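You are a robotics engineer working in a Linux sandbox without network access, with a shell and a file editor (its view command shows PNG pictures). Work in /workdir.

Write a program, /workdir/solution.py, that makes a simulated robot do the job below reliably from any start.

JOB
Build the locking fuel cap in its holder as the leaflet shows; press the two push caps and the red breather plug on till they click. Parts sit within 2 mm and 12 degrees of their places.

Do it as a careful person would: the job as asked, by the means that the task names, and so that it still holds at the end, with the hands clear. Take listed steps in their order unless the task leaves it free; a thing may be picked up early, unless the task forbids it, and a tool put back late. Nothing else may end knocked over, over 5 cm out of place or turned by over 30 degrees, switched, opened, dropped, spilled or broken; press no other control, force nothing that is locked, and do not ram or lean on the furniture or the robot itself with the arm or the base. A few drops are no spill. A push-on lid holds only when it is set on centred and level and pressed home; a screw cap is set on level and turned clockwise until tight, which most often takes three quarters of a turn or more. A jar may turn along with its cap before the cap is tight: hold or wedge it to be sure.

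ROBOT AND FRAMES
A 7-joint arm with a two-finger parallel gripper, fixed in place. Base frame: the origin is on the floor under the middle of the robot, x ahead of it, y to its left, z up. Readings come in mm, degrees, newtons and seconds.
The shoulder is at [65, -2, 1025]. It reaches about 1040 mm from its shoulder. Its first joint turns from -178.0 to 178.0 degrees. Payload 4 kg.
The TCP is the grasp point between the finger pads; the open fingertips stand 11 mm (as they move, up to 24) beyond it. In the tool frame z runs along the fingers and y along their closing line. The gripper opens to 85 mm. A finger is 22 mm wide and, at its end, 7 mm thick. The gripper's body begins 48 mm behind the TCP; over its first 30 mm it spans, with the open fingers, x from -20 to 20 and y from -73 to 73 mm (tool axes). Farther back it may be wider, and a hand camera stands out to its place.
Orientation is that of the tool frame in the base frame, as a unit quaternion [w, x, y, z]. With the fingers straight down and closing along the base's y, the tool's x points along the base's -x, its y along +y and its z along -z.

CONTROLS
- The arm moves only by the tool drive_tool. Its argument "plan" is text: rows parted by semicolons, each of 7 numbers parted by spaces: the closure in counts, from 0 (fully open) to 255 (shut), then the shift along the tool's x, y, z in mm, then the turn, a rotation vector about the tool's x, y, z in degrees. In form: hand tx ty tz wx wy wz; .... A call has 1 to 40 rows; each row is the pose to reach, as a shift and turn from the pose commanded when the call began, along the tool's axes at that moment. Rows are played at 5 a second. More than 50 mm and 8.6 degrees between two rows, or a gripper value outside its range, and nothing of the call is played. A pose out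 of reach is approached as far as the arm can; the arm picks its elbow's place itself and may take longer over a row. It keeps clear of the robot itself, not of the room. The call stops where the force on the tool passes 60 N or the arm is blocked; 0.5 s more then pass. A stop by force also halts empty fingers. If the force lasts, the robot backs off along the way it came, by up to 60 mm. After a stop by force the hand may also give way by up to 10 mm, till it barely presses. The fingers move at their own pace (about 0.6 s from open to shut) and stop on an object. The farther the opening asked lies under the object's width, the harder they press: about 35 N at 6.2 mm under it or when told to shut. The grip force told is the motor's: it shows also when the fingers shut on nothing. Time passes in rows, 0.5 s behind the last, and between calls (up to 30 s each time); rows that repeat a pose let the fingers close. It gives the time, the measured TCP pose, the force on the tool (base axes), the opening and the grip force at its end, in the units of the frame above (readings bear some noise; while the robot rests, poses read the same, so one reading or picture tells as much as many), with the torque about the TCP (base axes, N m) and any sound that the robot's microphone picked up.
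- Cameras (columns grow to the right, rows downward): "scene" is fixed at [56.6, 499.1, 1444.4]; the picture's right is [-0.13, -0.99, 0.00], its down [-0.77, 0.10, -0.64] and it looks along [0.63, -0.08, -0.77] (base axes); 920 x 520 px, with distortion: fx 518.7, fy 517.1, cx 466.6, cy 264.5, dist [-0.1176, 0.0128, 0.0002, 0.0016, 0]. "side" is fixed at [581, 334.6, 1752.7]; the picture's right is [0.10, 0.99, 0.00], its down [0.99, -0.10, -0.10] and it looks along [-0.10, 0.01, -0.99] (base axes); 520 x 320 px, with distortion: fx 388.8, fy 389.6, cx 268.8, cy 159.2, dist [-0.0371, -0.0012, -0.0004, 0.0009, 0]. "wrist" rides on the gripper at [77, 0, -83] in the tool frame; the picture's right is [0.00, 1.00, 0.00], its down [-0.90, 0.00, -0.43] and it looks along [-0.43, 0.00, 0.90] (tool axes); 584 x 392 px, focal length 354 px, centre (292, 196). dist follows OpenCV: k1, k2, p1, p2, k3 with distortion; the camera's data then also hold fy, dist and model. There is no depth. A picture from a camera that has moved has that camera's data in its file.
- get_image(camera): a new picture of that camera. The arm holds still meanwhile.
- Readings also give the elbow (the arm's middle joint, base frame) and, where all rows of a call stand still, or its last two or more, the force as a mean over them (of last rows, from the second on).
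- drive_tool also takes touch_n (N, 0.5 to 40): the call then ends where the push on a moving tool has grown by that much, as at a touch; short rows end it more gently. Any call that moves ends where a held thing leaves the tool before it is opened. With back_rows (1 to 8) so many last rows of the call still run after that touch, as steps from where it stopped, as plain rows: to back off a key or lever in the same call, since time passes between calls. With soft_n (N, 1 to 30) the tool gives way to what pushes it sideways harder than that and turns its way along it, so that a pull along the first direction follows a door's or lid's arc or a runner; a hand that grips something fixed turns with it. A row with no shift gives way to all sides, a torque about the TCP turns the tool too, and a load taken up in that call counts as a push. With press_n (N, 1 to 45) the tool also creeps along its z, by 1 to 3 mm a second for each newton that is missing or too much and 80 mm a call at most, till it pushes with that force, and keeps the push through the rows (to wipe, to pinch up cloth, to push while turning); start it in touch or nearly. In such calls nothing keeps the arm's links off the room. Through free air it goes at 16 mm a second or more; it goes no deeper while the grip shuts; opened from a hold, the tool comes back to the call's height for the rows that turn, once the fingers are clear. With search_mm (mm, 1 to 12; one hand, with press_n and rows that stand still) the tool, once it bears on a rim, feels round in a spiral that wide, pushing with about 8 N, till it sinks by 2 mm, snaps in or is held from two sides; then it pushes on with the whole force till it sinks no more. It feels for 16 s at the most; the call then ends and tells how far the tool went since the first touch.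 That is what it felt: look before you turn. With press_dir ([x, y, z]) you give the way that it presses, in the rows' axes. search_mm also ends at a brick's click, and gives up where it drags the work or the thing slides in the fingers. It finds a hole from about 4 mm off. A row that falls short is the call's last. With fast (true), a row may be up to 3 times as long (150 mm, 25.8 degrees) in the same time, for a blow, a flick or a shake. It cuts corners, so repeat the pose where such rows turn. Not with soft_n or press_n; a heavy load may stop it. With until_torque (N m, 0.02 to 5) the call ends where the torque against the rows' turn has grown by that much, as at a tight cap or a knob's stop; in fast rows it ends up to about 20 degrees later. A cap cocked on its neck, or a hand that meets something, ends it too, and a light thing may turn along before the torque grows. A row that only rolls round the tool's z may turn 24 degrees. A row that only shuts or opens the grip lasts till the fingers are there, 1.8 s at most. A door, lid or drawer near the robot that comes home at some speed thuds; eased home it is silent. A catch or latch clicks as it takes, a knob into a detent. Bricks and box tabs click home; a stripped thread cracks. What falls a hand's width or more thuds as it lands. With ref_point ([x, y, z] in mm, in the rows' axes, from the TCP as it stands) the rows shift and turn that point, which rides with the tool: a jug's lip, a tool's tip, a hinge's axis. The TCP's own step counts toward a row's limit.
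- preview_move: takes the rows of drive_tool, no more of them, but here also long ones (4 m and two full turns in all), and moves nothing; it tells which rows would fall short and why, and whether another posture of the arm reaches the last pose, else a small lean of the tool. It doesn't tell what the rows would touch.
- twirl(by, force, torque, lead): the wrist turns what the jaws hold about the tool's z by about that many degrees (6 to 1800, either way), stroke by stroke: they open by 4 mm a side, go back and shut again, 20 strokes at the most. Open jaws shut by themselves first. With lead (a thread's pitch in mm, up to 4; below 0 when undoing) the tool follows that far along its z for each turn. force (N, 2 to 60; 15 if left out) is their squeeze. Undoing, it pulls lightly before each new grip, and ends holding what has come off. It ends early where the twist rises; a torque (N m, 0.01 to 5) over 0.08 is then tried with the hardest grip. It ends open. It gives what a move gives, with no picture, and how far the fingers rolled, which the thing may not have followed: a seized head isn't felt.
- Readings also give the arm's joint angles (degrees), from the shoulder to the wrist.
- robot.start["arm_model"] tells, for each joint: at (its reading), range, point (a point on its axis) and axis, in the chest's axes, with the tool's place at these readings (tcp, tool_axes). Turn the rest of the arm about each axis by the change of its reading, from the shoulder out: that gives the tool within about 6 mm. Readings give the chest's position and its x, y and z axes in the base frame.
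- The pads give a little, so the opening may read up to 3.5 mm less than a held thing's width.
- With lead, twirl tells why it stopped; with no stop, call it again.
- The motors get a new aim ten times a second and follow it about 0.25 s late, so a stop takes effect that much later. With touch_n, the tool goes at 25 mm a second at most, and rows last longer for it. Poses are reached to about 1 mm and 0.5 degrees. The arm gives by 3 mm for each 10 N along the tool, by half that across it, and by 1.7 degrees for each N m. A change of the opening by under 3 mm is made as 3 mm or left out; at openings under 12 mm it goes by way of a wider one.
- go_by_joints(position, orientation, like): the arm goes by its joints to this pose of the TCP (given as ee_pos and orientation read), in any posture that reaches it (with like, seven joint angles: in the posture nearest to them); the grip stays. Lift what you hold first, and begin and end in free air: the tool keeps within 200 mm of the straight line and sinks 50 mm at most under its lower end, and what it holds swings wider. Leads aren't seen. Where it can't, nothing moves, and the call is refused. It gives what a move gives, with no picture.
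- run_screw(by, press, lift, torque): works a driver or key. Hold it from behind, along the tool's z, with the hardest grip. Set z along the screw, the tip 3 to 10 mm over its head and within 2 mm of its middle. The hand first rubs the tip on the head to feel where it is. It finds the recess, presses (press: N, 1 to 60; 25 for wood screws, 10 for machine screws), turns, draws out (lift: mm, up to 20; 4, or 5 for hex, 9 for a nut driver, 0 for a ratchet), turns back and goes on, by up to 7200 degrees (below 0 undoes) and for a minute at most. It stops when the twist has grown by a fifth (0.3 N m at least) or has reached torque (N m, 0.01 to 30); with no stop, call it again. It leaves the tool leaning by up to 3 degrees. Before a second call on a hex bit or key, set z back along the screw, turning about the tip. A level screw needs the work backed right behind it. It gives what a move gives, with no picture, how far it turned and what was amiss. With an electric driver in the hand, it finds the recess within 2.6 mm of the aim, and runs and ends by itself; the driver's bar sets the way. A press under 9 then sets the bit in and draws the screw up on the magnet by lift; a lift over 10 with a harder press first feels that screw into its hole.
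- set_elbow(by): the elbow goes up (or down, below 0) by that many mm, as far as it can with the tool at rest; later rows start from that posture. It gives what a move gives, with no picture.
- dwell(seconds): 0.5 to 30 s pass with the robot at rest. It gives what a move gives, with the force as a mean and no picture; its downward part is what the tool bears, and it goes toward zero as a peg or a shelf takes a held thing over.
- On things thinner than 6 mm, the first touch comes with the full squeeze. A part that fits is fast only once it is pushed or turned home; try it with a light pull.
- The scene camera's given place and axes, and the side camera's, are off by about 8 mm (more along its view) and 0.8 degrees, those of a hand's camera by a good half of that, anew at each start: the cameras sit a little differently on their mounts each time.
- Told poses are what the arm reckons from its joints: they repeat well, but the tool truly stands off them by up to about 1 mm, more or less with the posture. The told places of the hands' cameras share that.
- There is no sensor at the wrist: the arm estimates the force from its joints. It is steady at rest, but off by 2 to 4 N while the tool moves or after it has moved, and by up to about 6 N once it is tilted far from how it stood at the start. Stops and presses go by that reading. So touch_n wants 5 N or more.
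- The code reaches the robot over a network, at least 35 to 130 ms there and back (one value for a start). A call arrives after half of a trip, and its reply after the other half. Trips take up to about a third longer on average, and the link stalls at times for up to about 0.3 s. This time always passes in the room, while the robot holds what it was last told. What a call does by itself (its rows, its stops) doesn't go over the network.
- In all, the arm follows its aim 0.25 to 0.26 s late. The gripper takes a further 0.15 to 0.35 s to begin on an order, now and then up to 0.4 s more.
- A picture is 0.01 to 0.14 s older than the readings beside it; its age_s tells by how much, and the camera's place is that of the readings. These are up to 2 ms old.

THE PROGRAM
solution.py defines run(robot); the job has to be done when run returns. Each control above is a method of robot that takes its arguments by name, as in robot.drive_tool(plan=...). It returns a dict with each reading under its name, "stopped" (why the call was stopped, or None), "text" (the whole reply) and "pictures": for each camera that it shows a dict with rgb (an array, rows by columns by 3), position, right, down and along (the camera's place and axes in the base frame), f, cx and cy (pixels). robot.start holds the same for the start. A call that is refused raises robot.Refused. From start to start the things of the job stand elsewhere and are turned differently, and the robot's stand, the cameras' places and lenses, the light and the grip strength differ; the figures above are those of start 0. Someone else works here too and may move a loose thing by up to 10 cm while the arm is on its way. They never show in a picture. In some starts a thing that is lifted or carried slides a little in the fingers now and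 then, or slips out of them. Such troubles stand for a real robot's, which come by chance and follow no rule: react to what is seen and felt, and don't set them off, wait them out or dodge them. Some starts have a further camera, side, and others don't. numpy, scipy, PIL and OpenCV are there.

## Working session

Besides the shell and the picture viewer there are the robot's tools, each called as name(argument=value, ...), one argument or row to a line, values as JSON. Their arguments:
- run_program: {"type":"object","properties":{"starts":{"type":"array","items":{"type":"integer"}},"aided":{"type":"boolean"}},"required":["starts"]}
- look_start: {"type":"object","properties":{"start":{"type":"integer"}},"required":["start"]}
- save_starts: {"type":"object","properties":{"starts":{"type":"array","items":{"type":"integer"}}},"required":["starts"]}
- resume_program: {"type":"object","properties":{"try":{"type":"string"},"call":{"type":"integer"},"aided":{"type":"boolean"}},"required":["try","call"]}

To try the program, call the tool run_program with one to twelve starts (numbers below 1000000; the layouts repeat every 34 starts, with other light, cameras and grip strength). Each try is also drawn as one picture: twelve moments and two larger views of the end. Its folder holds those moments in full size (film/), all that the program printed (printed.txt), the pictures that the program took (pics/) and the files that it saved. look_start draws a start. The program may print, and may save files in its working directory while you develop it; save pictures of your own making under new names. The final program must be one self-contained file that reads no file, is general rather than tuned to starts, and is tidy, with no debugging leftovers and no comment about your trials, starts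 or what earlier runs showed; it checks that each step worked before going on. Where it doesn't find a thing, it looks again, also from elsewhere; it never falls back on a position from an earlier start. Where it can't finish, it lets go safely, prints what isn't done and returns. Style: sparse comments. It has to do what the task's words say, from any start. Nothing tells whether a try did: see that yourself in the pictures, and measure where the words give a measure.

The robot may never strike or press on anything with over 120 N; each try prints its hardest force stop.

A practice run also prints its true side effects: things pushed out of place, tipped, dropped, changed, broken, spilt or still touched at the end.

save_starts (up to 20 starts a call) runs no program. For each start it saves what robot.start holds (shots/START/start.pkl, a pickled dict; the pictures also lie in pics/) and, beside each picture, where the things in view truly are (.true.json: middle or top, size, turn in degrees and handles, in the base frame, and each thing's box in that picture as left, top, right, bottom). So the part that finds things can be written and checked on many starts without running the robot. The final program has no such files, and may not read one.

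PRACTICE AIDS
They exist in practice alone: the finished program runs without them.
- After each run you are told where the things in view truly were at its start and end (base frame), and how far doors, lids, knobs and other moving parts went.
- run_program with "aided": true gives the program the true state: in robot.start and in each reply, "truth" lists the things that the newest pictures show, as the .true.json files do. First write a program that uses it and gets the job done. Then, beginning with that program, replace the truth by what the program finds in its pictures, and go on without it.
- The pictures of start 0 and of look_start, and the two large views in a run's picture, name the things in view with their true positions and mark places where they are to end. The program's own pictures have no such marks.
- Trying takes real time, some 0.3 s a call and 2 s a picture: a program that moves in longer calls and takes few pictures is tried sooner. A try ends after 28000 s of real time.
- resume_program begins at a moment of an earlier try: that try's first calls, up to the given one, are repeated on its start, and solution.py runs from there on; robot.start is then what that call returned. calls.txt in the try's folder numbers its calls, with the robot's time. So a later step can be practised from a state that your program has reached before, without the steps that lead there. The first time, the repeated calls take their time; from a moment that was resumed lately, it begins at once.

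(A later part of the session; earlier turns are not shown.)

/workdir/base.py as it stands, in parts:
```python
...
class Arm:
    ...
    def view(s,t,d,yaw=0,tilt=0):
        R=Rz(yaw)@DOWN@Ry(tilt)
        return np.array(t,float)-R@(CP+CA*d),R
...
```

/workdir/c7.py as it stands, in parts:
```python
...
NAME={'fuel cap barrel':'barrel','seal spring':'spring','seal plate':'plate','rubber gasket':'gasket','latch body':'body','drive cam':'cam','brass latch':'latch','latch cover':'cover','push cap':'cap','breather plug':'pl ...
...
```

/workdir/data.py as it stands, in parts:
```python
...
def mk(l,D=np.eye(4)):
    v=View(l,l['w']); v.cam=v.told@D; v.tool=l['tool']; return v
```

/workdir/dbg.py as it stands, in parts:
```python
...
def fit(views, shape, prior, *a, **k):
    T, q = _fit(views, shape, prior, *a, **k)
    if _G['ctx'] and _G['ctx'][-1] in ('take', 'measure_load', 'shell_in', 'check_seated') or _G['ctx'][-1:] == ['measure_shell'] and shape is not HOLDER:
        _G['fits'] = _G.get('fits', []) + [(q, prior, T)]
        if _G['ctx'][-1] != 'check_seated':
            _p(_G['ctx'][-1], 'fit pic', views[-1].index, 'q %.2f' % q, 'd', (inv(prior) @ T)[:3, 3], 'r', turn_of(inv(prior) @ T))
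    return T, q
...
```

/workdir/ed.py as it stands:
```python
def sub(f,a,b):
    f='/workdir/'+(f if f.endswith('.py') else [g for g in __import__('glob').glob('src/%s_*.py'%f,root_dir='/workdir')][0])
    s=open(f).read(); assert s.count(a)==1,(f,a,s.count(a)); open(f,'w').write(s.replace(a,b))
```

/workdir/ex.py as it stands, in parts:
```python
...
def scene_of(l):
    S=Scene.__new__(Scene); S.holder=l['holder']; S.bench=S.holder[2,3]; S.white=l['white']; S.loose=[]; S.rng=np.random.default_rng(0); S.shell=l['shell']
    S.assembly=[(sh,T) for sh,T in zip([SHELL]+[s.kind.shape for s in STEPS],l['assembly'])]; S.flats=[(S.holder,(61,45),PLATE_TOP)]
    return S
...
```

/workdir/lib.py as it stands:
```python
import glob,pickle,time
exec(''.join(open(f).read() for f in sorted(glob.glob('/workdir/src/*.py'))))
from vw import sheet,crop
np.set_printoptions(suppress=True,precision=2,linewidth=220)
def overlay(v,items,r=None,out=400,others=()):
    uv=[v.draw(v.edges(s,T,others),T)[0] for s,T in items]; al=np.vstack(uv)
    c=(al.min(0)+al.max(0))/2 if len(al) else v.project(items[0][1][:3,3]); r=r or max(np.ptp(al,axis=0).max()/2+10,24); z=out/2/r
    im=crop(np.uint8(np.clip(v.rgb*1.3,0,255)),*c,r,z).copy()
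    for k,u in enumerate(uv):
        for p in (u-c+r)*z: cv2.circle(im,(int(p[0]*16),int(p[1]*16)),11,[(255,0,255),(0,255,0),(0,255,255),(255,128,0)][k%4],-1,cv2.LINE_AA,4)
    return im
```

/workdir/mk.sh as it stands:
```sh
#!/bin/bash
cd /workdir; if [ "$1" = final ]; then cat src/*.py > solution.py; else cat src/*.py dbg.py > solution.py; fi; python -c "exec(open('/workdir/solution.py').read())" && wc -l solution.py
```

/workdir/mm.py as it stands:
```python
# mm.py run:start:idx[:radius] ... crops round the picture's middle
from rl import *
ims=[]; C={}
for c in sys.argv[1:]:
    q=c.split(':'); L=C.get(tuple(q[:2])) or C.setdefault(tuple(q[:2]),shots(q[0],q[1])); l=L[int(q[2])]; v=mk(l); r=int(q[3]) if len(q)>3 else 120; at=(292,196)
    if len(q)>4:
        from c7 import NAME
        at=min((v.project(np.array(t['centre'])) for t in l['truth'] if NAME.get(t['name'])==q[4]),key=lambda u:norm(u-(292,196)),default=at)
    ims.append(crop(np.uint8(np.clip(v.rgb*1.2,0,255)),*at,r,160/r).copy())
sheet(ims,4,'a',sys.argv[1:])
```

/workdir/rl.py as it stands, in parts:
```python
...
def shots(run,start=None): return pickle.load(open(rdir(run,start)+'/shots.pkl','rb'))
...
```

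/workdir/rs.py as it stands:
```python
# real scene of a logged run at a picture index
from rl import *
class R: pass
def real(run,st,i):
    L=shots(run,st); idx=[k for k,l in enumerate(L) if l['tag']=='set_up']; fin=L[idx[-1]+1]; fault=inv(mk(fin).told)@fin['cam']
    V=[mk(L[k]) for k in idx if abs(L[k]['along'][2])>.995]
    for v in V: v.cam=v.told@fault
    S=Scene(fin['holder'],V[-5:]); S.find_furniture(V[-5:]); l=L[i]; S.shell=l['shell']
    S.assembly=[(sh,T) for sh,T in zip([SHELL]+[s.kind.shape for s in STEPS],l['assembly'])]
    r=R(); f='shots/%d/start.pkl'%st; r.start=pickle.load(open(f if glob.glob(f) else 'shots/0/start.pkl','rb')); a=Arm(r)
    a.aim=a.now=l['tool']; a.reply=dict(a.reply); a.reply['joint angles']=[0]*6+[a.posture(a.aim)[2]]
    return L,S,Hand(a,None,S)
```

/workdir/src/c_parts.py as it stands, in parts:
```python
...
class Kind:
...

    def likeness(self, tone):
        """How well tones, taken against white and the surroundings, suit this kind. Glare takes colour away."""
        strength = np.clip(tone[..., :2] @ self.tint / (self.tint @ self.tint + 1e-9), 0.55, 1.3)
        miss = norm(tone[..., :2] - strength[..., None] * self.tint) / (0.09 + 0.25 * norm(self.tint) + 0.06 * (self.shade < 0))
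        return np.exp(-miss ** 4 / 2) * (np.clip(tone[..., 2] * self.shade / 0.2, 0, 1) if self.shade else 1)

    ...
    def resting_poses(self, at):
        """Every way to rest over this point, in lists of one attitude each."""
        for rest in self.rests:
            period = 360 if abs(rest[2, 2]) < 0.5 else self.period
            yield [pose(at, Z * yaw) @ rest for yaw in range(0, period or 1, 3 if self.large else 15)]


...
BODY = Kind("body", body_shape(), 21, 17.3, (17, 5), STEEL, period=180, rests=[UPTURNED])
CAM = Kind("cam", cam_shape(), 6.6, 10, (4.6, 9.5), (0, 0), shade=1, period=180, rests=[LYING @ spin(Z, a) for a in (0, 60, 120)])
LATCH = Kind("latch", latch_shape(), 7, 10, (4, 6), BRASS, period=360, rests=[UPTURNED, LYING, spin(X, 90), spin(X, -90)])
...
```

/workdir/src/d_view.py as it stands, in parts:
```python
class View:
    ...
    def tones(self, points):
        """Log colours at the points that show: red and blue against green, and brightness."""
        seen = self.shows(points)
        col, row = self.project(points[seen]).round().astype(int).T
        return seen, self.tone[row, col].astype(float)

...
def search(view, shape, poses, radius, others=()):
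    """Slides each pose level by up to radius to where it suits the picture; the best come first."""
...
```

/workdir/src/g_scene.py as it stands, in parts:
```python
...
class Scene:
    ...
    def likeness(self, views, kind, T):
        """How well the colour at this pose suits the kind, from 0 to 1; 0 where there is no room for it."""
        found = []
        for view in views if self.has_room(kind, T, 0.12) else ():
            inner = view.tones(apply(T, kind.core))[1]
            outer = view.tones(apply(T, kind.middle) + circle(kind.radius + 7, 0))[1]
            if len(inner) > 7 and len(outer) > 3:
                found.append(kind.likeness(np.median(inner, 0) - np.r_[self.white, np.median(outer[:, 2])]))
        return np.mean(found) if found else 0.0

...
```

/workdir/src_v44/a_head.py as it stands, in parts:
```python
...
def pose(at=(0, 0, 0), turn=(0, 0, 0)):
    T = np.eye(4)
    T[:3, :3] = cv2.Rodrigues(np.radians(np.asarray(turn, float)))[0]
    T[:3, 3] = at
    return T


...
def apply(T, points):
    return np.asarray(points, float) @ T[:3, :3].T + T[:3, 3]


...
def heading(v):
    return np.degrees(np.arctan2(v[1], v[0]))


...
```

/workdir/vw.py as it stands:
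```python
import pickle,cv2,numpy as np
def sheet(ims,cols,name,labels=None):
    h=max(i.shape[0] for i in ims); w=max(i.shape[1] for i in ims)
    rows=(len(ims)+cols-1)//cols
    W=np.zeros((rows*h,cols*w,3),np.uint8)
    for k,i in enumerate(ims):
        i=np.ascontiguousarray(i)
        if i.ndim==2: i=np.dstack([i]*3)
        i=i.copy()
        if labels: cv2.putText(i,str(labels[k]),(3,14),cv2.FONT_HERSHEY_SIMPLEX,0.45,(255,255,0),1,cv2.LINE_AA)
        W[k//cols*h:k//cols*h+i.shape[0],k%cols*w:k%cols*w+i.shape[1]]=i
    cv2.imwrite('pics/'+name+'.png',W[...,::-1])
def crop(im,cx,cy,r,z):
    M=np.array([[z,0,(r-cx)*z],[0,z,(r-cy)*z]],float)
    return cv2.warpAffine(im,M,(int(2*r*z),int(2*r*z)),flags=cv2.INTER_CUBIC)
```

```bash
cd /workdir && cat src/d_view.py src/f_eye.py
```

```text
class View:
    """A picture of the hand camera, with the camera's and the tool's pose."""

    def __init__(self, picture, width):
        self.told = pose(picture["position"])
        u, _, v = np.linalg.svd(np.c_[picture["right"], picture["down"], picture["along"]])
        self.told[:3, :3] = u @ v
        self.cam = self.tool = self.told
        self.f, self.centre = picture["f"], np.array([picture["cx"], picture["cy"]]) - 0.5
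        self.rgb = picture["rgb"]
        self.size = np.array(self.rgb.shape[1::-1])
        self.fingers = fingers_shape(width)
        self.image = cv2.GaussianBlur(np.sqrt(self.rgb.astype(np.float32) + 6) * 16, (0, 0), 0.7)
        r, g, b = np.moveaxis(np.log((self.image / 16) ** 2 + 2), 2, 0)
        self.tone = np.dstack([r - g, b - g, (r + g + b) / 3])
        gx, gy = (cv2.Sobel(self.image, cv2.CV_32F, *d, scale=0.125) for d in ((1, 0), (0, 1)))
        power = (gx * gx + gy * gy).sum(2)
        self.noise = max(2.5 * np.sqrt(np.percentile(power, 35)), 2.0)
        # Edge directions as doubled angles, so that the sign of an edge doesn't count.
        self.grain = np.dstack([(gx * gx - gy * gy).sum(2), 2 * (gx * gy).sum(2)]) / (power + self.noise ** 2)[..., None]
        self.grain = self.grain.astype(np.float32)

    @property
    def eye(self):
        return self.cam[:3, 3]

    def project(self, points):
        q = apply(inv(self.cam), points)
        return q[..., :2] / np.maximum(q[..., 2:], 1e-3) * self.f + self.centre

    def at_height(self, pixels, z):
        q = (np.asarray(pixels, float) - self.centre) / self.f
        way = q @ self.cam[:3, :2].T + self.cam[:3, 2]
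        return self.eye + way * ((z - self.eye[2]) / np.minimum(way[..., 2], -1e-3))[..., None]

    def shows(self, points, others=(), border=3):
        uv = self.project(points)
        seen = ((uv > border) & (uv < self.size - 1 - border)).all(-1)
        for shape, T in [(self.fingers, self.tool), *others]:
            if seen.any():
                seen[seen] = ~shape.hides(apply(inv(T), points[seen]), apply(inv(T), self.eye))
        return seen

    def tones(self, points):
        """Log colours at the points that show: red and blue against green, and brightness."""
        seen = self.shows(points)
        col, row = self.project(points[seen]).round().astype(int).T
        return seen, self.tone[row, col].astype(float)

    def focused(self, kind, white, known):
        """A copy in which the edges of known things don't count, nor much those away from the kind's colour."""
        expected, view = np.zeros_like(self.grain), copy.copy(self)
        uv, normal = self.draw(self.edges(Group(known), np.eye(4)), np.eye(4))
        for pixel, way in zip(uv.round().astype(int).tolist(), doubled(normal).tolist()):
            cv2.circle(expected, pixel, 2, way, -1)
        tone = self.tone - np.r_[white, 0]
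        tone[..., 2] -= cv2.GaussianBlur(tone[..., 2], (0, 0), 25)
        weight = 0.3 + 0.7 * cv2.dilate(cv2.blur(kind.likeness(tone), (3, 3)), np.ones((9, 9)))
        novel = self.grain - expected * np.maximum((self.grain * expected).sum(2), 0)[..., None]
        view.grain = (novel * weight[..., None]).astype(np.float32)
        return view

    def edges(self, shape, T, others=()):
        """The model's edges that show here, in the model's frame."""
        lines = shape.edges(apply(inv(T), self.eye))
        lines = lines[self.shows(apply(T, lines[:, :3]), others)]
        way = apply(inv(T), self.eye) - lines[:, :3]
        return lines[norm(np.cross(way, lines[:, 3:])) > 0.25 * norm(way)]

    def draw(self, lines, T):
        """Pixels of the edges and the normals across them."""
        uv = self.project(apply(T, lines[:, :3]))
        along = self.project(apply(T, lines[:, :3] + 0.1 * lines[:, 3:])) - uv
        return uv, along[:, ::-1] * [-1, 1] / np.maximum(norm(along), 1e-9)[:, None]

    def nearest_edges(self, uv, normal, reach):
        """For each pixel, the offset of the picture's edge along the normal, and its weight."""
        steps = np.arange(-int(6 * reach + 5), int(6 * reach + 5) + 1) / 3
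        profile = sample(self.image, uv[:, None] + normal[:, None] * steps[:, None], cv2.INTER_CUBIC)
        slope, steps = norm(profile[:, 4:] - profile[:, :-4]) * 0.75, steps[2:-2]
        left, mid, right = slope[:, :-2], slope[:, 1:-1], slope[:, 2:]
        merit = np.sqrt(mid) * ((mid >= left) & (mid > right)) * np.exp(-0.5 * (steps[1:-1] / reach) ** 2)
        at = np.arange(len(uv)), merit.argmax(1)
        left, mid, right = left[at], mid[at], right[at]
        offset = steps[1:-1][at[1]] + np.clip((left - right) / np.minimum(left - 2 * mid + right, -1e-6), -1, 1) / 6
        return offset, (merit[at] > 0) * mid ** 2 / (mid ** 2 + 4 * self.noise ** 2)

    def agreement(self, lines, T):
        """How well the picture's edges run along the model's, from -1 to 1."""
        if len(lines) < 12:
            return 0.0
        uv, normal = self.draw(lines, T)
        return float((sample(self.grain, uv[:, None])[:, 0] * doubled(normal)).sum(1).mean())

    def variety(self, shape, T):
        """Near 0 where the model's edges all run one way, so that any straight edge would suit them."""
        normal = self.draw(self.edges(shape, T), T)[1]
        return 1 - norm(doubled(normal).sum(0) / max(len(normal), 1))

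    def pull(self, points, normal):
        """Pixels along the normals for each mm that the points move."""
        q = apply(inv(self.cam), points)
        return np.c_[normal, -(normal * q[:, :2]).sum(1) / q[:, 2]] * self.f / q[:, 2:] @ self.cam[:3, :3].T


def sample(image, uv, how=cv2.INTER_LINEAR):
    return cv2.remap(image, uv.astype(np.float32), None, how, borderMode=cv2.BORDER_REPLICATE)


def doubled(normal):
    return np.c_[normal[:, 0] ** 2 - normal[:, 1] ** 2, 2 * normal[:, 0] * normal[:, 1]]


def search(view, shape, poses, radius, others=()):
    """Slides each pose level by up to radius to where it suits the picture; the best come first."""
    found = []
    for T in poses:
        lines = view.edges(shape, T, others)
        if len(lines) < 12:
            continue
        uv, normal = view.draw(lines, T)
        middle = apply(T, lines[:, :3].mean(0))
        reach = int(radius * view.f / norm(middle - view.eye)) + 1
        low = np.floor(uv.min(0)).astype(int) - 1
        size = np.ceil(uv.max(0)).astype(int) + 2 - low
        stamp = np.zeros((size[1], size[0], 2), np.float32)
        cell = np.round(uv - low).astype(int)
        np.add.at(stamp, (cell[:, 1], cell[:, 0]), doubled(normal) / len(uv))
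        window = cv2.warpAffine(view.grain, np.c_[np.eye(2), reach - low], tuple(map(int, size + 2 * reach)))
        _, score, _, at = cv2.minMaxLoc(cv2.matchTemplate(window, stamp, cv2.TM_CCORR))
        found.append((score, moved(T, view.at_height(view.project(middle) + at - reach, middle[2]) - middle)))
    return sorted(found, key=lambda item: -item[0])


def search_twice(views, shape, poses, radius):
    """Searches in the first view, then slides the best poses along its sight till they suit the second."""
    found = []
    for score, T in search(views[0], shape, poses, radius)[:40 + len(poses) // 10]:
        lines, way = views[1].edges(shape, T), T[:3, 3] - views[0].eye
        score *= views[0].variety(shape, T) * views[1].variety(shape, T)
        depths = (moved(T, way / norm(way) * by) for by in np.arange(-12, 12, 0.8))
        found.append(best_of((P, score * views[1].agreement(lines, P)) for P in depths))
    return [T for T, _ in sorted(found, key=lambda item: -item[1])]


def solve(rows, misses, weights, slack, drift, reach):
    """A robust least-squares step; drift is how far the unknowns already are from their prior."""
    step = np.zeros(len(slack))
    for _ in range(4):
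        w = weights / (1 + (2.5 * (misses - rows @ step) / reach) ** 2)
        step = np.linalg.solve(rows.T @ (rows * w[:, None]) + np.diag(1 / slack ** 2),
                               rows.T @ (w * misses) - drift / slack ** 2)
    return step


def nudged(T, step, axes=np.eye(3)):
    """The pose shifted, and turned about its own origin, along these axes."""
    return placed(pose(turn=axes @ step[3:]) @ T, T[:3, 3] + axes @ step[:3])


def slopes(view, lines, T, reach, axes=np.eye(3)):
    """How the edges' pixels follow a nudge of the pose, how far they miss, and their weights."""
    uv, normal = view.draw(lines, T)
    points = apply(T, lines[:, :3])
    pull = view.pull(points, normal)
    rows = np.c_[pull @ axes, np.radians(np.cross(points - T[:3, 3], pull) @ axes)]
    return (rows, *view.nearest_edges(uv, normal, reach))


NARROW, WIDE = (2.5, 1.5, 1.2, 0.9, 0.9), (6, 4, 2.5, 1.5, 1.2, 0.9, 0.9)


def fit(views, shape, prior, slack, others=(), axes=np.eye(3), reaches=NARROW):
    """The pose that lays the model's edges on the pictures', and how well they agree."""
    slack, drift, T = np.array(slack, float), np.zeros(6), prior
    for k, reach in enumerate(reaches):
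        if k % 2 == 0 and k < len(reaches) - 1:
            seen = [(view, view.edges(shape, T, others)) for view in views]
            seen = [(view, lines) for view, lines in seen if len(lines) >= 12]
        if not seen:
            return prior, 0.0
        data = zip(*(slopes(view, lines, T, reach, axes) for view, lines in seen))
        drift += solve(*map(np.concatenate, data), slack, drift, reach)
        T = nudged(prior, drift, axes)
    return T, np.mean([view.agreement(lines, T) for view, lines in seen])


def best_of(fits):
    return max(fits, key=lambda item: item[1], default=(None, 0.0))




class Eye:
    """The hand camera: takes views, and learns how it truly sits on the hand."""

    def __init__(self, arm):
        self.arm, self.fault, self.mounts = arm, np.eye(4), []
        self.look()

    def look(self):
        view = View(self.arm.robot.get_image(camera="wrist")["pictures"]["wrist"], self.arm.width)
        self.mounts.append(inv(self.arm.now) @ view.told)
        self.mount = pose(np.median([T[:3, 3] for T in self.mounts], 0), np.median([turn_of(T) for T in self.mounts], 0))
        view.cam, view.tool = view.told @ self.fault, view.told @ inv(self.mount)
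        return view

    def viewpoint(self, at, distance, yaw, tilt=0, lean=(0, 0, 0)):
        """The tool pose that shows this point in the picture's middle at this distance."""
        T = hand_pose((0, 0, 0), yaw, lean) @ spin(Y, tilt)
        return placed(T, at - apply(T @ self.mount @ self.fault, Z * distance))

    def sight_fingertips(self, views):
        """The point between the fully open fingertips, in the camera's frame."""
        tip, edges = fingertip(OPEN), Shape()
        for y in (-OPEN / 2, OPEN / 2):
            edges.line((-7, y, tip), (7, y, tip))
        slack, drift = np.array([0.01, 5, 5, 0.01, 0.01, 0.01]), np.zeros(6)
        for reach in (9, 9, *WIDE):
            data = zip(*(slopes(view, np.vstack(edges.lines), view.tool @ pose(drift[:3]), reach, view.tool[:3, :3])
                         for view in views))
            drift += solve(*map(np.concatenate, data), slack, drift, reach)
        return apply(inv(self.mount @ self.fault), drift[:3] + Z * tip)

    def calibrate(self, sightings, holder, tips=None):
        """Sightings are views with the holder's pose in the camera's frame. Gives the holder's pose."""
        def misses(x):
            fault = pose(x[:3], x[3:6])
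            out = [x[:3] / (4, 4, 8), x[3:6] / 0.4]
            if tips is not None:
                out.append((apply(self.mount @ fault, tips) - Z * fingertip(OPEN))[1:] / 0.15)
            for view, seen in sightings:
                reckoned = inv(view.told @ fault) @ pose(x[6:9], Z * x[9])
                far = max(norm(seen[:3, 3]) / 200, 1)
                out.append((apply(reckoned, 12 * Z) - apply(seen, 12 * Z)) / (0.25 * far, 0.25 * far, 0.4 * far ** 2))
                out.append(turn_of(inv(reckoned) @ seen) / (0.8, 0.8, 0.2))
            return np.concatenate(out)
        best = least_squares(misses, np.r_[np.zeros(6), holder[:3, 3], yaw_of(holder)], loss="soft_l1")
        self.fault = pose(best.x[:3], best.x[3:6])
        for view, _ in sightings:
            view.cam = view.told @ self.fault
        return pose(best.x[6:9], Z * best.x[9])


def sight_holder(view, guess, depth, turn, radius):
    """The holder's pose in a view, where its distance, turn and place are this uncertain."""
    way = guess[:3, 3] - view.eye
    steps = np.arange(-int(50 * depth / norm(way)), int(50 * depth / norm(way)) + 1) / 50
    poses = [moved(guess, way * s) @ spin(Z, a) for s in steps for a in np.arange(-turn, turn + 1, 2)]
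    fits = [fit([view], HOLDER, T, (3, 3, 3, 0.3, 0.3, 1)) for _, T in search(view, HOLDER, poses, radius)[:3]]
    return best_of(fits)


def peaks(response, apart, least):
    """Pixels of the local maxima, strongest first."""
    row, col = np.nonzero((response >= cv2.dilate(response, np.ones((int(apart) | 1,) * 2))) & (response > least))
    return np.c_[col, row][np.argsort(-response[row, col])]


def roundness(view, radii):
    """For each pixel, how well circles of these radii round it suit the picture's edges."""
    half = int(max(radii)) + 3
    offset = np.mgrid[-half:half + 1, -half:half + 1][::-1].reshape(2, -1).T
    weight = sum(np.maximum(1 - abs(norm(offset) - r), 0) for r in radii)
    stamp = doubled(offset / np.maximum(norm(offset), 1)[:, None]) * (weight / weight.sum())[:, None]
    stamp = stamp.reshape(2 * half + 1, -1, 2)
    return sum(cv2.filter2D(view.grain[..., k], -1, stamp[..., k], borderType=cv2.BORDER_CONSTANT) for k in (0, 1))


def busyness(view, radius):
    """For each pixel, how much of its surroundings is edges that run in different directions."""
    grain = view.grain * norm(view.grain)[..., None]
    mean = cv2.GaussianBlur(np.dstack([grain, norm(grain)]), (0, 0), radius)
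    return mean[..., 2] - norm(mean[..., :2])


def spot_holder(view):
    """The holder's pose in a view from straight above, at any distance: a pale ring on a green plate."""
    rings = []
    for distance in np.geomspace(220, 700, 40):
        response = roundness(view, view.f / distance * np.array([44, 39.5]))
        for pixel in peaks(response, 30, 0.25)[:4]:
            at = view.at_height(pixel, view.eye[2] - distance)
            ring, plate = view.tones(at + circle(42, 0, 32))[1], view.tones(at + circle(49, -8, 32))[1]
            if len(ring) > 24 and len(plate) > 24:
                contrast = plate - np.median(ring, 0)
                green = (norm(contrast[:, :2] - GREEN) < 0.12) & (contrast[:, 2] < -0.2)
                rings.append((response[pixel[1], pixel[0]] * green.mean(), at - 16 * Z))
    fits = []
    for score, at in sorted(rings, key=lambda item: -item[0])[:3]:
        if score > 0.1:
            found = search(view, HOLDER, [pose(at, Z * yaw) for yaw in range(-90, 90, 3)], 4)
            fits += [sight_holder(view, T, 16, 2, 4) for _, T in found[:1]]
    return best_of(fits)
```

```bash
cd /workdir && export OMP_NUM_THREADS=1 OPENBLAS_NUM_THREADS=1 && python mm.py 46:20:112:40 46:20:113:40 46:20:116:40 46:20:117:40 46:20:120:40 46:20:121:40 46:20:102:40 46:20:103:40 && cp pics/a.png pics/b.png && timeout 200 python hu.py 46:20:113 46:20:117 46:20:121
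```

```text
46:20:113 cam 0.38 nov 0.34 lk 1.00 d [ 0.6 -0.1  1.1] tilt 90/90 at [130. 199.  -0.] 4s
46:20:117 cam 0.37 nov 0.32 lk 1.00 d [ 0.2 -0.6  1.1] tilt 90/90 at [78. 89. -0.] 4s
46:20:121 cam 0.38 nov 0.31 lk 0.99 d [-0.3 -1.6  1.1] tilt 90/90 at [55. 99. -0.] 4s
```

View /workdir/pics/b.png

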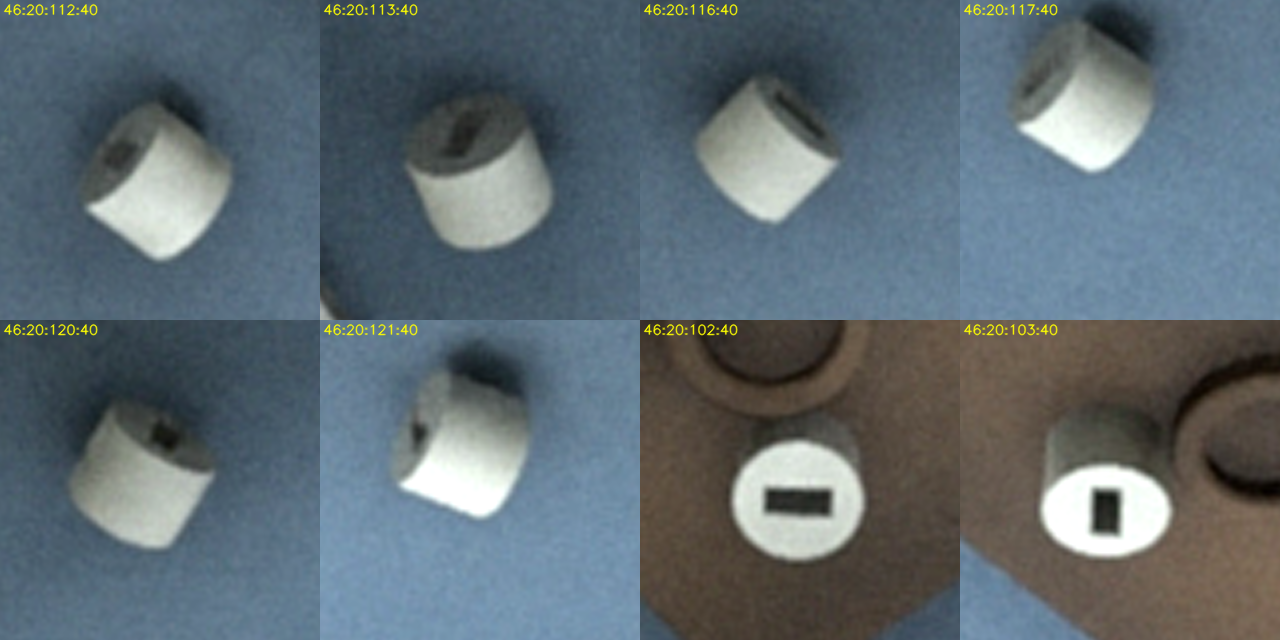

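View /workdir/pics/a.png

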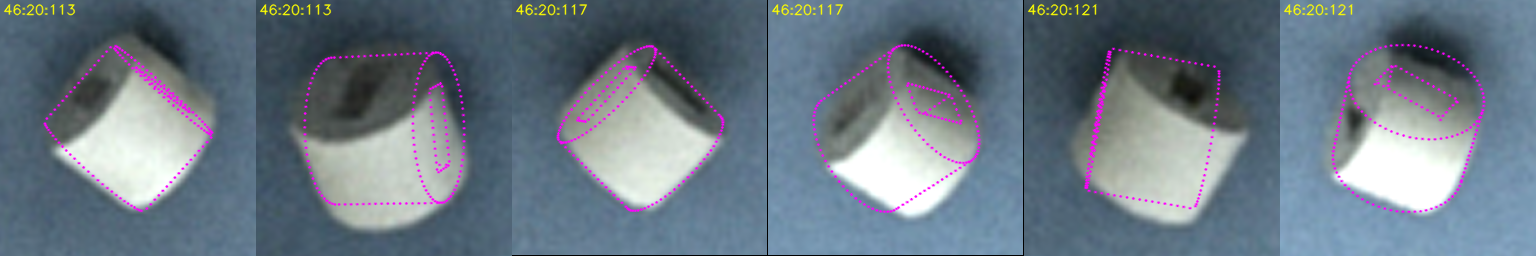

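```bash
cd /workdir && export OMP_NUM_THREADS=1 OPENBLAS_NUM_THREADS=1 && cat > t.py <<'E'
from rs import *
from ex import scene_of
from c7 import NAME
import lib; lib.BL=140
ims=[]
for i in (113,117,121):
    L=shots('46','20'); ls=L[i-1:i+1]; V=[mk(l) for l in ls]; S=scene_of(ls[0]); k=CAM
    t=[t for t in ls[1]['truth'] if 'cam' in t['name']][0]; at=np.r_[t['centre'][:2],S.bench]
    R=[]
    for poses in k.resting_poses(at):
        for suits,T in search(V[0],k.shape,poses,18):
            T2,q=fit(V,k.shape,T,(2,2,2,.01,.01,6))
            R.append((q,suits,S.likeness(V,k,T),S.likeness(V,k,T2),heading(T2[:3,2]),apply(T2,k.middle)-at,T2))
    R.sort(key=lambda r:-r[0])
    for r in R[:6]: print(i,np.round(r[:5],2),r[5].round(1))
    print(t)
    ims+=[overlay(x,[(k.shape,R[0][-1])],out=256) for x in V]
sheet(ims,6,'a',['']*6)
E
timeout 200 python t.py
```

```text
113 [  0.63   0.41   0.5    0.5  -41.11] [-0.4  1.   6.7]
113 [  0.63   0.41   0.5    0.5  138.71] [-0.4  1.   6.7]
113 [  0.63   0.6    0.5    0.5  -41.83] [-0.4  1.   6.6]
113 [  0.63   0.6    0.5    0.5  138.03] [-0.4  1.   6.7]
113 [  0.58   0.49   0.5    0.5  -40.49] [-0.5  1.1  6.9]
113 [  0.58   0.5    0.6    0.5  139.64] [-0.5  1.1  7. ]
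{'name': 'drive cam', 'centre': [755.0, 303.0, 747.0], 'size': [13.0, 13.0, 10.0], 'yaw': 48.0, 'tilt': 90, 'foot_top_z': [739.0, 754.0]}
117 [  0.6    0.62   0.5    0.5  -11.48] [0.3 0.4 6.2]
117 [  0.59   0.63   0.49   0.49 168.21] [0.3 0.3 6.2]
117 [ 0.59  0.52  0.5   0.5  -9.22] [0.4 0.5 6.4]
117 [  0.59   0.5    0.49   0.49 170.6 ] [0.4 0.5 6.4]
117 [  0.58   0.51   0.49   0.49 171.43] [0.3 0.5 6.6]
117 [ 0.58  0.5   0.5   0.5  -8.64] [0.3 0.5 6.6]
{'name': 'drive cam', 'centre': [640.0, 262.0, 747.0], 'size': [13.0, 13.0, 10.0], 'yaw': -102.0, 'tilt': 90, 'foot_top_z': [740.0, 754.0]}
121 [0.56 0.39 0.5  0.5  2.62] [0.3 0.7 6.5]
121 [   0.56    0.39    0.5     0.48 -177.39] [0.3 0.7 6.5]
121 [   0.55    0.38    0.49    0.49 -176.43] [0.3 0.8 6.5]
121 [0.55 0.38 0.5  0.5  3.51] [0.3 0.8 6.5]
121 [ 0.54  0.57  0.5   0.5  -0.19] [0.2 0.6 6.4]
121 [  0.54   0.57   0.48   0.48 179.66] [0.2 0.6 6.4]
{'name': 'drive cam', 'centre': [631.0, 285.0, 747.0], 'size': [13.0, 13.0, 10.0], 'yaw': 91.0, 'tilt': 90, 'foot_top_z': [739.0, 755.0]}
```

View /workdir/pics/a.png

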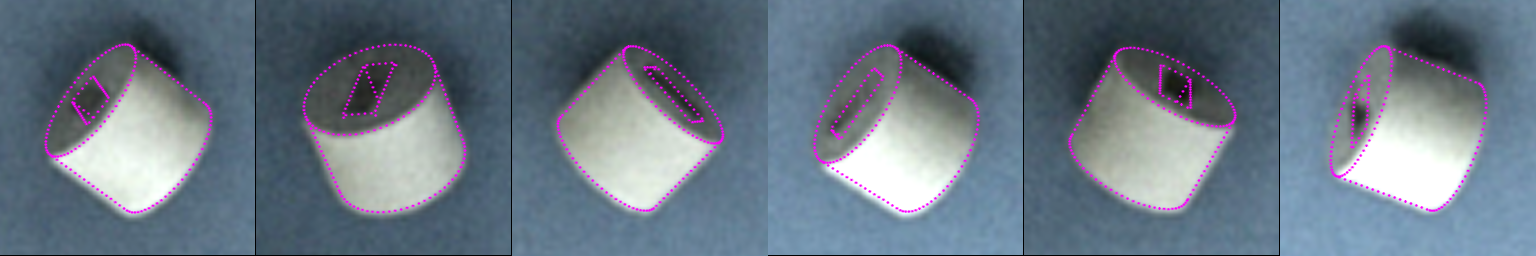

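```bash
cd /workdir && export OMP_NUM_THREADS=1 OPENBLAS_NUM_THREADS=1 && cat > t.py <<'E'
from ed import sub
sub('c','''    def likeness(self, tone):''','''    def spots(self, T):
        """Where the part's colour shows at this pose. A pale part is bright only where it faces up."""
        return self.core - self.middle + apply(T, self.middle) if self.shade > 0 else apply(T, self.core)

    def likeness(self, tone):''')
sub('c','(4.6, 9.5), (0, 0)','(4.4, 9.5), (0, 0)')
sub('g','inner = view.tones(apply(T, kind.core))[1]','inner = view.tones(kind.spots(T))[1]')
E
python t.py && ./mk.sh && timeout 200 python hu.py 46:20:113 46:20:117 46:20:121 46:20:103; awk '/== 1 spring/{f=1} f' runs/046_start35/log.txt | grep -v 'fit pic\| lag ' | cut -c1-200 | head -50
```

```text
1828 solution.py
46:20:113 cam 0.63 nov 0.50 lk 0.99 d [ 0.4 -1.   1.1] tilt 90/90 at [130. 199.  -0.] 4s
46:20:117 cam 0.58 nov 0.48 lk 0.99 d [-0.3 -0.5  1.1] tilt 90/90 at [78. 89. -0.] 4s
46:20:121 cam 0.55 nov 0.45 lk 0.99 d [-0.3 -0.8  1.1] tilt 90/90 at [55. 99. -0.] 4s
46:20:103 cam 0.73 nov 0.71 lk 1.00 d [ 0.1 -0.9  0.7] tilt 0/0 at [ 180. -124.   10.] 4s
 216   525  advance ======== 1 spring
 221   533     hunt -> spring 0.76 at [309.4  575.95 760.13] yaw 9 tilt 2 TRUE d[-0.3  0.  -0.1] yaw -65.0 tilt 0 foot 760.0 pic 79
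 221   533    examine -> spring 0.72 at [309.57 575.74 759.86] yaw 0 tilt 0 TRUE d[-0.6  0.3  0.1] yaw -65.0 tilt 0 foot 760.0 pic 79
 221   533   take tilt 0 yaw -120 open 62 give 2.0 cost 6 swing 0 posture [104.13  59.86  -6.56]
 226   548    . {'touch_n': 8} z 781.7 F [-0.2, 1.9, 1.2] w 62.4  
 229   551   take -> w 48.7 f 28.8
 232   555     DROP
 232   555     TROUBLE a part slipped out pic 82
 232   555  recover 
 233   556  advance ======== 1 spring
 238   563    examine_seat -> 0.45 d [-0.05 -0.37 -1.53] tilt 2 pic 84 TRUE d[-70.9  62.4 -12.9] yaw -87.0 tilt 0 foot 740.0
 238   563    hunt -> spring 0.25 at [527.04 388.4  760.42] yaw -125 tilt 13 TRUE d[-76.   67.9 -20.3] yaw -87.0 tilt 0 foot 740.0 pic 84
 238   563    search_for ('spring', 0)
 243   581    search_for -> []
 243   581    search_for ('spring', 1)
 254   594    search_for -> []
 254   594    rummage 
 259   605     examine_seat -> 0.42 d [ 0.18  0.11 -0.57] tilt 1 pic 93 TRUE d[-70.9  62.2 -12.9] yaw -87.0 tilt 0 foot 740.0
 259   605     hunt -> spring 0.35 at [529.47 401.48 765.09] yaw 5 tilt 20 TRUE d[-79.2  54.8 -24.9] yaw -87.0 tilt 0 foot 740.0 pic 93
 264   643     hunt -> spring 0.00 at [491.89 503.33 748.86] yaw 0 tilt 0 TRUE d[-40.9 -46.3  -8.9] yaw -87.0 tilt 0 foot 740.0 pic 95
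 269   655     hunt -> spring 0.11 at [426.46 322.76 741.2 ] yaw 173 tilt 12 TRUE d[ 24.6 133.6  -1.1] yaw -87.0 tilt 0 foot 740.0 pic 97
 274   676     hunt -> spring 0.01 at [693.24 373.55 761.47] yaw 3 tilt 32 TRUE d[-241.6   84.9  -21. ] yaw -87.0 tilt 0 foot 740.0 pic 99
 279   695     hunt -> spring 0.00 at [361.79 295.6  779.19] yaw 76 tilt 42 TRUE d[ 89.1 159.4 -38.4] yaw -87.0 tilt 0 foot 740.0 pic 101
 284   713     hunt -> spring 0.00 at [351.61 488.89 763.33] yaw -54 tilt 7 TRUE d[ 99.6 -31.6 -23.3] yaw -87.0 tilt 0 foot 740.0 pic 103
 289   734     hunt -> spring 0.10 at [675.89 239.86 759.26] yaw 177 tilt 8 TRUE d[-225.2  217.4  -19.2] yaw -87.0 tilt 0 foot 740.0 pic 105
 294   753     hunt -> spring 0.01 at [624.72 190.89 760.83] yaw -28 tilt 35 TRUE d[-173.4  264.4  -20.3] yaw -87.0 tilt 0 foot 740.0 pic 107
 299   771     hunt -> spring 0.00 at [649.48 142.95 760.86] yaw 0 tilt 0 TRUE d[-198.5  314.1  -20.9] yaw -87.0 tilt 0 foot 740.0 pic 109
 304   783     hunt -> spring 0.09 at [599.74  81.26 751.  ] yaw 81 tilt 15 TRUE d[-149.5  375.8  -10.9] yaw -87.0 tilt 0 foot 740.0 pic 111
 309   801     hunt -> spring 0.00 at [222.88 534.14 753.75] yaw -136 tilt 11 TRUE d[227.6 -77.3 -13.7] yaw -87.0 tilt 0 foot 740.0 pic 113
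 309   801    search_for ('spring', 2)
 320   828    search_for -> []
 320   828    search_for ('spring', 3)
 331   843    search_for -> []
 331   843    search_for ('spring', 4)
 342   861    search_for -> []
 342   861    rummage 
 347   870     examine_seat -> 0.50 d [-0.15 -0.02 -1.5 ] tilt 1 pic 130 TRUE d[-71.   62.2 -12.9] yaw -87.0 tilt 0 foot 740.0
 347   870     hunt -> spring 0.31 at [518.73 397.41 769.24] yaw -92 tilt 12 TRUE d[-67.5  59.  -29.2] yaw -87.0 tilt 0 foot 740.0 pic 130
 352   908     hunt -> spring 0.00 at [491.89 503.33 748.86] yaw 0 tilt 0 TRUE d[-40.9 -46.3  -8.9] yaw -87.0 tilt 0 foot 740.0 pic 132
 357   920     hunt -> spring 0.09 at [426.45 322.94 740.91] yaw -113 tilt 13 TRUE d[ 24.7 133.4  -0.8] yaw -87.0 tilt 0 foot 740.0 pic 134
 362   941     hunt -> spring 0.01 at [693.84 374.57 760.5 ] yaw -39 tilt 35 TRUE d[-242.2   84.   -20. ] yaw -87.0 tilt 0 foot 740.0 pic 136
 367   959     hunt -> spring 0.00 at [361.76 292.1  776.73] yaw 143 tilt 48 TRUE d[ 88.9 162.7 -35.7] yaw -87.0 tilt 0 foot 740.0 pic 138
 372   977     hunt -> spring 0.01 at [354.83 495.1  762.98] yaw -161 tilt 15 TRUE d[ 95.4 -38.1 -22.9] yaw -87.0 tilt 0 foot 740.0 pic 140
 377   998     hunt -> spring 0.10 at [675.   240.05 756.18] yaw 88 tilt 15 TRUE d[-224.7  217.4  -16.1] yaw -87.0 tilt 0 foot 740.0 pic 142
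 382  1018     hunt -> spring 0.01 at [631.36 205.38 781.21] yaw -22 tilt 64 TRUE d[-182.6  250.1  -39.5] yaw -87.0 tilt 0 foot 740.0 pic 144
 387  1036     hunt -> spring 0.02 at [642.63 137.65 764.68] yaw 178 tilt 51 TRUE d[-193.8  320.3  -23.6] yaw -87.0 tilt 0 foot 740.0 pic 146
 392  1053     hunt -> spring 0.08 at [599.6   81.88 754.02] yaw 11 tilt 9 TRUE d[-148.9  375.5  -14. ] yaw -87.0 tilt 0 foot 740.0 pic 148
 397  1072     hunt -> spring 0.01 at [223.98 532.51 754.82] yaw 41 tilt 10 TRUE d[226.6 -75.1 -14.8] yaw -87.0 tilt 0 foot 740.0 pic 150
 397  1072    search_for ('spring', 5)
 408  1098    search_for -> []
```

```bash
cd /workdir && awk '/== 1 spring/{f=1} f' runs/046_start33/log.txt | grep -v ' lag ' | cut -c1-200 | head -60
```

```text
 130   296  advance ======== 1 spring
 135   306    examine -> spring 0.81 at [411.35 460.74 760.14] yaw 0 tilt 0 TRUE d[ 0.7 -0.7 -0.1] yaw -57.0 tilt 0 foot 760.0 pic 47
 135   306   take tilt 0 yaw -120 open 62 give 2.0 cost 6 swing 0 posture [152.    52.21   7.33]
 138   310    take fit pic 48 q 0.84 d [ 0.01 -0.38 -0.  ] r [-0. -0.  0.]
 138   310    take fit pic 48 q 0.84 d [ 0.    0.39 -0.  ] r [-0. -0. -0.]
 140   313    . {'touch_n': 8} z 782.2 F [0.9, -1.3, 0.0] w 62.4  
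 141   313    take fit pic 49 q 0.78 d [-0.33 -0.21 -0.  ] r [-0. -0.  0.]
 141   313    take fit pic 49 q 0.78 d [-0.37  0.02 -0.  ] r [ 0.  0. -0.]
 143   316   take -> w 47.9 f 26.3
 144   316    measure_load fit pic 50 q 0.89 d [ 0.12 -0.08  0.  ] r [-0.  0.  0.]
 144   316    measure_load fit pic 50 q 0.89 d [-0.25  0.22  0.  ] r [-0.  0.  0.]
 144   316    measure_load fit pic 50 q 0.63 d [-0.65  0.02 -0.33] r [ 0.    1.5  -0.01]
 144   316    measure_load fit pic 50 q 0.75 d [0.13 0.01 0.93] r [-0.   -3.34  0.02]
 144   316    measure_load fit pic 50 q 0.90 d [-0.44  0.   -0.61] r [-0.    1.14 -0.01]
 144   316    measure_load fit pic 50 q 0.82 d [-0.32  0.06  0.78] r [ 0.   -0.76  0.  ]
 144   316    measure_load fit pic 50 q 0.62 d [-0.29  0.12  0.14] r [-0.    1.57 -0.01]
 144   316    measure_load fit pic 50 q 0.69 d [-0.93 -0.01 -1.2 ] r [-0.    2.04 -0.01]
 146   319      measure_load fit pic 51 q 0.84 d [-0.12  0.03  0.  ] r [-0.  0.  0.]
 146   319      measure_load fit pic 51 q 0.63 d [-0.22  0.09  0.96] r [ 0.   -0.95  0.01]
 146   319      measure_load fit pic 51 q 0.65 d [ 0.92 -0.05  1.64] r [-0.   -2.79  0.02]
 146   319      measure_load fit pic 51 q 0.85 d [-0.22 -0.04 -0.4 ] r [-0.    1.13 -0.01]
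 146   319      measure_load fit pic 51 q 0.74 d [-0.42  0.1   0.51] r [ 0.   -0.43  0.  ]
 146   319      measure_load fit pic 51 q 0.51 d [0.03 0.05 0.23] r [ 0.    1.11 -0.01]
 146   319      measure_load fit pic 51 q 0.57 d [-0.43  0.08 -0.43] r [ 0.    0.86 -0.  ]
 146   319      shell_in fit pic 51 q 0.76 d [-0.25  0.26  0.28] r [-0.    0.    0.05]
 148   322     DROP
 148   322     TROUBLE a part slipped out pic 51
 148   322  recover 
 149   324  advance ======== 1 spring
 154   331      measure_shell fit pic 53 q 0.72 d [ 0.02 -0.09  0.  ] r [-0.   -0.    0.08]
 154   331      measure_shell fit pic 53 q 0.72 d [ 0.02 -0.09  0.  ] r [-0.   -0.    0.08]
 154   331    examine_seat -> 0.82 d [ 0.63 -0.39  8.24] tilt 22 pic 53 TRUE d[-0.7 -2.5  8.9] yaw -87.0 tilt 21 foot 750.0
 154   331   take tilt 2 yaw -120 open 58 give 2.0 cost 37 swing 0 posture [150.65  51.87  37.41]
 157   338    take fit pic 54 q 0.78 d [ 0.16  0.11 -0.07] r [ 0. -0. -0.]
 157   338    take fit pic 54 q 0.78 d [ 0.13  0.47 -0.06] r [ 0. -0. -0.]
 159   341    . {'touch_n': 8} z 783.7 F [-1.2, 0.8, -0.7] w 58.8  
 160   341    take fit pic 55 q 0.64 d [-0.22 -0.11  0.09] r [0. 0. 0.]
 160   341    take fit pic 55 q 0.64 d [-0.27  0.17  0.11] r [0. 0. 0.]
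 162   344   take -> w 48.8 f 32.3
 163   344    measure_load fit pic 56 q 0.63 d [ 0.1  -0.17 -0.  ] r [ 0. -0. -0.]
 163   344    measure_load fit pic 56 q 0.68 d [-0.17 -0.08  0.  ] r [ 0.  0. -0.]
 163   344    measure_load fit pic 56 q 0.56 d [ 0.13  0.22 -0.44] r [ 0.01 -2.17  0.01]
 163   344    measure_load fit pic 56 q 0.56 d [0.05 0.61 0.01] r [-0.    1.07 -0.  ]
 163   344    measure_load fit pic 56 q 0.69 d [ 0.05  0.09 -0.12] r [-0.    0.73 -0.  ]
 163   344    measure_load fit pic 56 q 0.61 d [0.07 0.15 0.  ] r [ 0.   -1.63  0.01]
 163   344    measure_load fit pic 56 q 0.49 d [-0.49  0.07 -0.43] r [ 0.   -1.22  0.  ]
 163   344    measure_load fit pic 56 q 0.51 d [-0.29  0.06  0.12] r [-0.    1.31 -0.  ]
 165   348      measure_load fit pic 57 q 0.59 d [-0.15  0.11  0.  ] r [0. 0. 0.]
 165   348      measure_load fit pic 57 q 0.47 d [ 0.46  0.15 -0.19] r [ 0.01 -2.06  0.01]
 165   348      measure_load fit pic 57 q 0.49 d [0.58 0.06 0.29] r [ 0.  0. -0.]
 165   348      measure_load fit pic 57 q 0.65 d [-0.09 -0.03 -0.16] r [-0.    1.34 -0.  ]
 165   348      measure_load fit pic 57 q 0.45 d [-0.47 -0.04  0.24] r [-0.   -0.01  0.  ]
 165   348      measure_load fit pic 57 q 0.51 d [-0.08  0.17 -0.21] r [ 0.   -1.22  0.  ]
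 165   348      measure_load fit pic 57 q 0.51 d [-0.49 -0.14  0.15] r [-0.01  2.27 -0.01]
 165   348      shell_in fit pic 57 q 0.66 d [-0.33  0.36  0.31] r [ 0.   -0.   -0.11]
 167   350      measure_load fit pic 58 q 0.55 d [ 0.28 -0.19  0.  ] r [ 0.  0. -0.]
 167   350      measure_load fit pic 58 q 0.47 d [ 0.32  0.29 -0.42] r [ 0.   -1.65  0.01]
 167   350      measure_load fit pic 58 q 0.46 d [-0.26  0.19  0.24] r [-0.   1.2 -0. ]
 167   350      measure_load fit pic 58 q 0.63 d [-1.13 -0.14 -0.59] r [-0.01  2.39 -0.01]
 167   350      measure_load fit pic 58 q 0.39 d [-0.02  0.11 -0.41] r [ 0.   -1.34  0.  ]
```

```bash
cd /workdir && export OMP_NUM_THREADS=1 OPENBLAS_NUM_THREADS=1 && awk '$1>=167 && $1<215' runs/046_start33/log.txt | grep -v ' lag \|measure_load fit' | cut -c1-230 | head -40; python mm.py 46:33:53:150 46:33:56:190 46:33:58:190 46:33:60:150 46:33:61:150 46:33:63:190 46:35:85:190:spring 46:35:86:190:spring
```

```text
 167   350      shell_in fit pic 58 q 0.61 d [-0.02  0.15  0.53] r [ 0.   -0.   -0.15]
 168   351    align -> goal z 778.3 now-goal [ 0.83 -0.42]
 169   354    . {'touch_n': 7} z 784.2 F [-0.4, 0.0, 0.0] w 48.8  
 173   359  advance ======== 1 spring
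 178   368      measure_shell fit pic 60 q 0.74 d [0.14 0.05 0.  ] r [-0.   -0.   -0.43]
 178   368      measure_shell fit pic 60 q 0.74 d [0.14 0.05 0.  ] r [-0.   -0.   -0.43]
 178   368    examine_seat -> 0.77 d [0.06 0.2  5.25] tilt 4 pic 60 TRUE d[ 0.1 -0.5  6.8] yaw 166.0 tilt 11 foot 753.0
 178   368   take tilt 1 yaw -106 open 58 give 0.6 cost 36 swing 0 posture [139.62  54.63  48.26]
 181   375    take fit pic 61 q 0.65 d [ 0.83  0.37 -0.06] r [ 0. -0. -0.]
 181   375    take fit pic 61 q 0.66 d [ 0.54  0.42 -0.04] r [-0. -0.  0.]
 183   378    . {'touch_n': 8} z 781.8 F [1.2, 0.6, -0.1] w 58.5  
 184   378    take fit pic 62 q 0.54 d [-0.14  0.01  0.01] r [ 0. -0. -0.]
 184   378    take fit pic 62 q 0.61 d [ 0.08 -0.21 -0.01] r [ 0. -0.  0.]
 187   382   take -> w 45.2 f 25.1
 190   385      shell_in fit pic 64 q 0.26 d [-0.33  0.34 -0.1 ] r [ 0.    0.   -0.02]
 190   385     TROUBLE the shell doesn't show as it should pic 64
 190   385  recover 
 191   387   put_down 
 193   390    . {'touch_n': 7} z 775.7 F [-0.2, -1.4, -0.1] w 44.9 stopped in row 3: the held thing left the tool; the commanded pose is now the measured one ['stopped in row 3: the held thing left the tool; the commanded pose is 
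 197   395   put_down -> spring 0.00 at [471.86 204.93 750.89] yaw 15 tilt 1 TRUE d[123.1  48.1  48.1] yaw 106.0 tilt 12 foot 794.0
 197   395  advance ======== 1 spring
 202   402     hunt -> spring 0.72 at [473.92 205.61 753.41] yaw 99 tilt 13 TRUE d[-0.1  0.1 -1.3] yaw 108.0 tilt 14 foot 746.0 pic 66
 202   402    examine -> spring 0.72 at [473.92 205.61 753.41] yaw 99 tilt 13 TRUE d[-0.1  0.1 -1.3] yaw 108.0 tilt 14 foot 746.0 pic 66
 202   402   take tilt 13 yaw 174 open 62 give 2.0 cost 4 swing 0 posture [277.96  35.63  -3.34]
 205   414    take fit pic 67 q 0.70 d [-0.27  0.03  0.03] r [-0.  0.  0.]
 205   414    take fit pic 67 q 0.70 d [ 0.16  0.04 -0.01] r [-0. -0. -0.]
 207   418    . {'touch_n': 8} z 779.1 F [1.3, 0.5, 2.2] w 62.4 stopped in row 6: the force on the tool changed by as much as was asked; the commanded pose now lies on the row's line, as far along as the tool got ["stopped in row 
 207   418    TROUBLE the fingers met something beside the spring pic 67
 207   418  recover 
 209   420  advance ======== 1 spring
 214   428     hunt -> spring 0.64 at [473.39 204.7  748.37] yaw -112 tilt 9 TRUE d[-0.9 -0.6 -3.3] yaw 110.0 tilt 0 foot 745.0 pic 69
 214   428    examine -> spring 0.64 at [473.39 204.7  748.37] yaw -112 tilt 9 TRUE d[-0.9 -0.6 -3.3] yaw 110.0 tilt 0 foot 745.0 pic 69
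 214   428   take tilt 9 yaw -157 open 62 give 2.0 cost 3 swing 0 posture [227.85  47.92   5.54]
```

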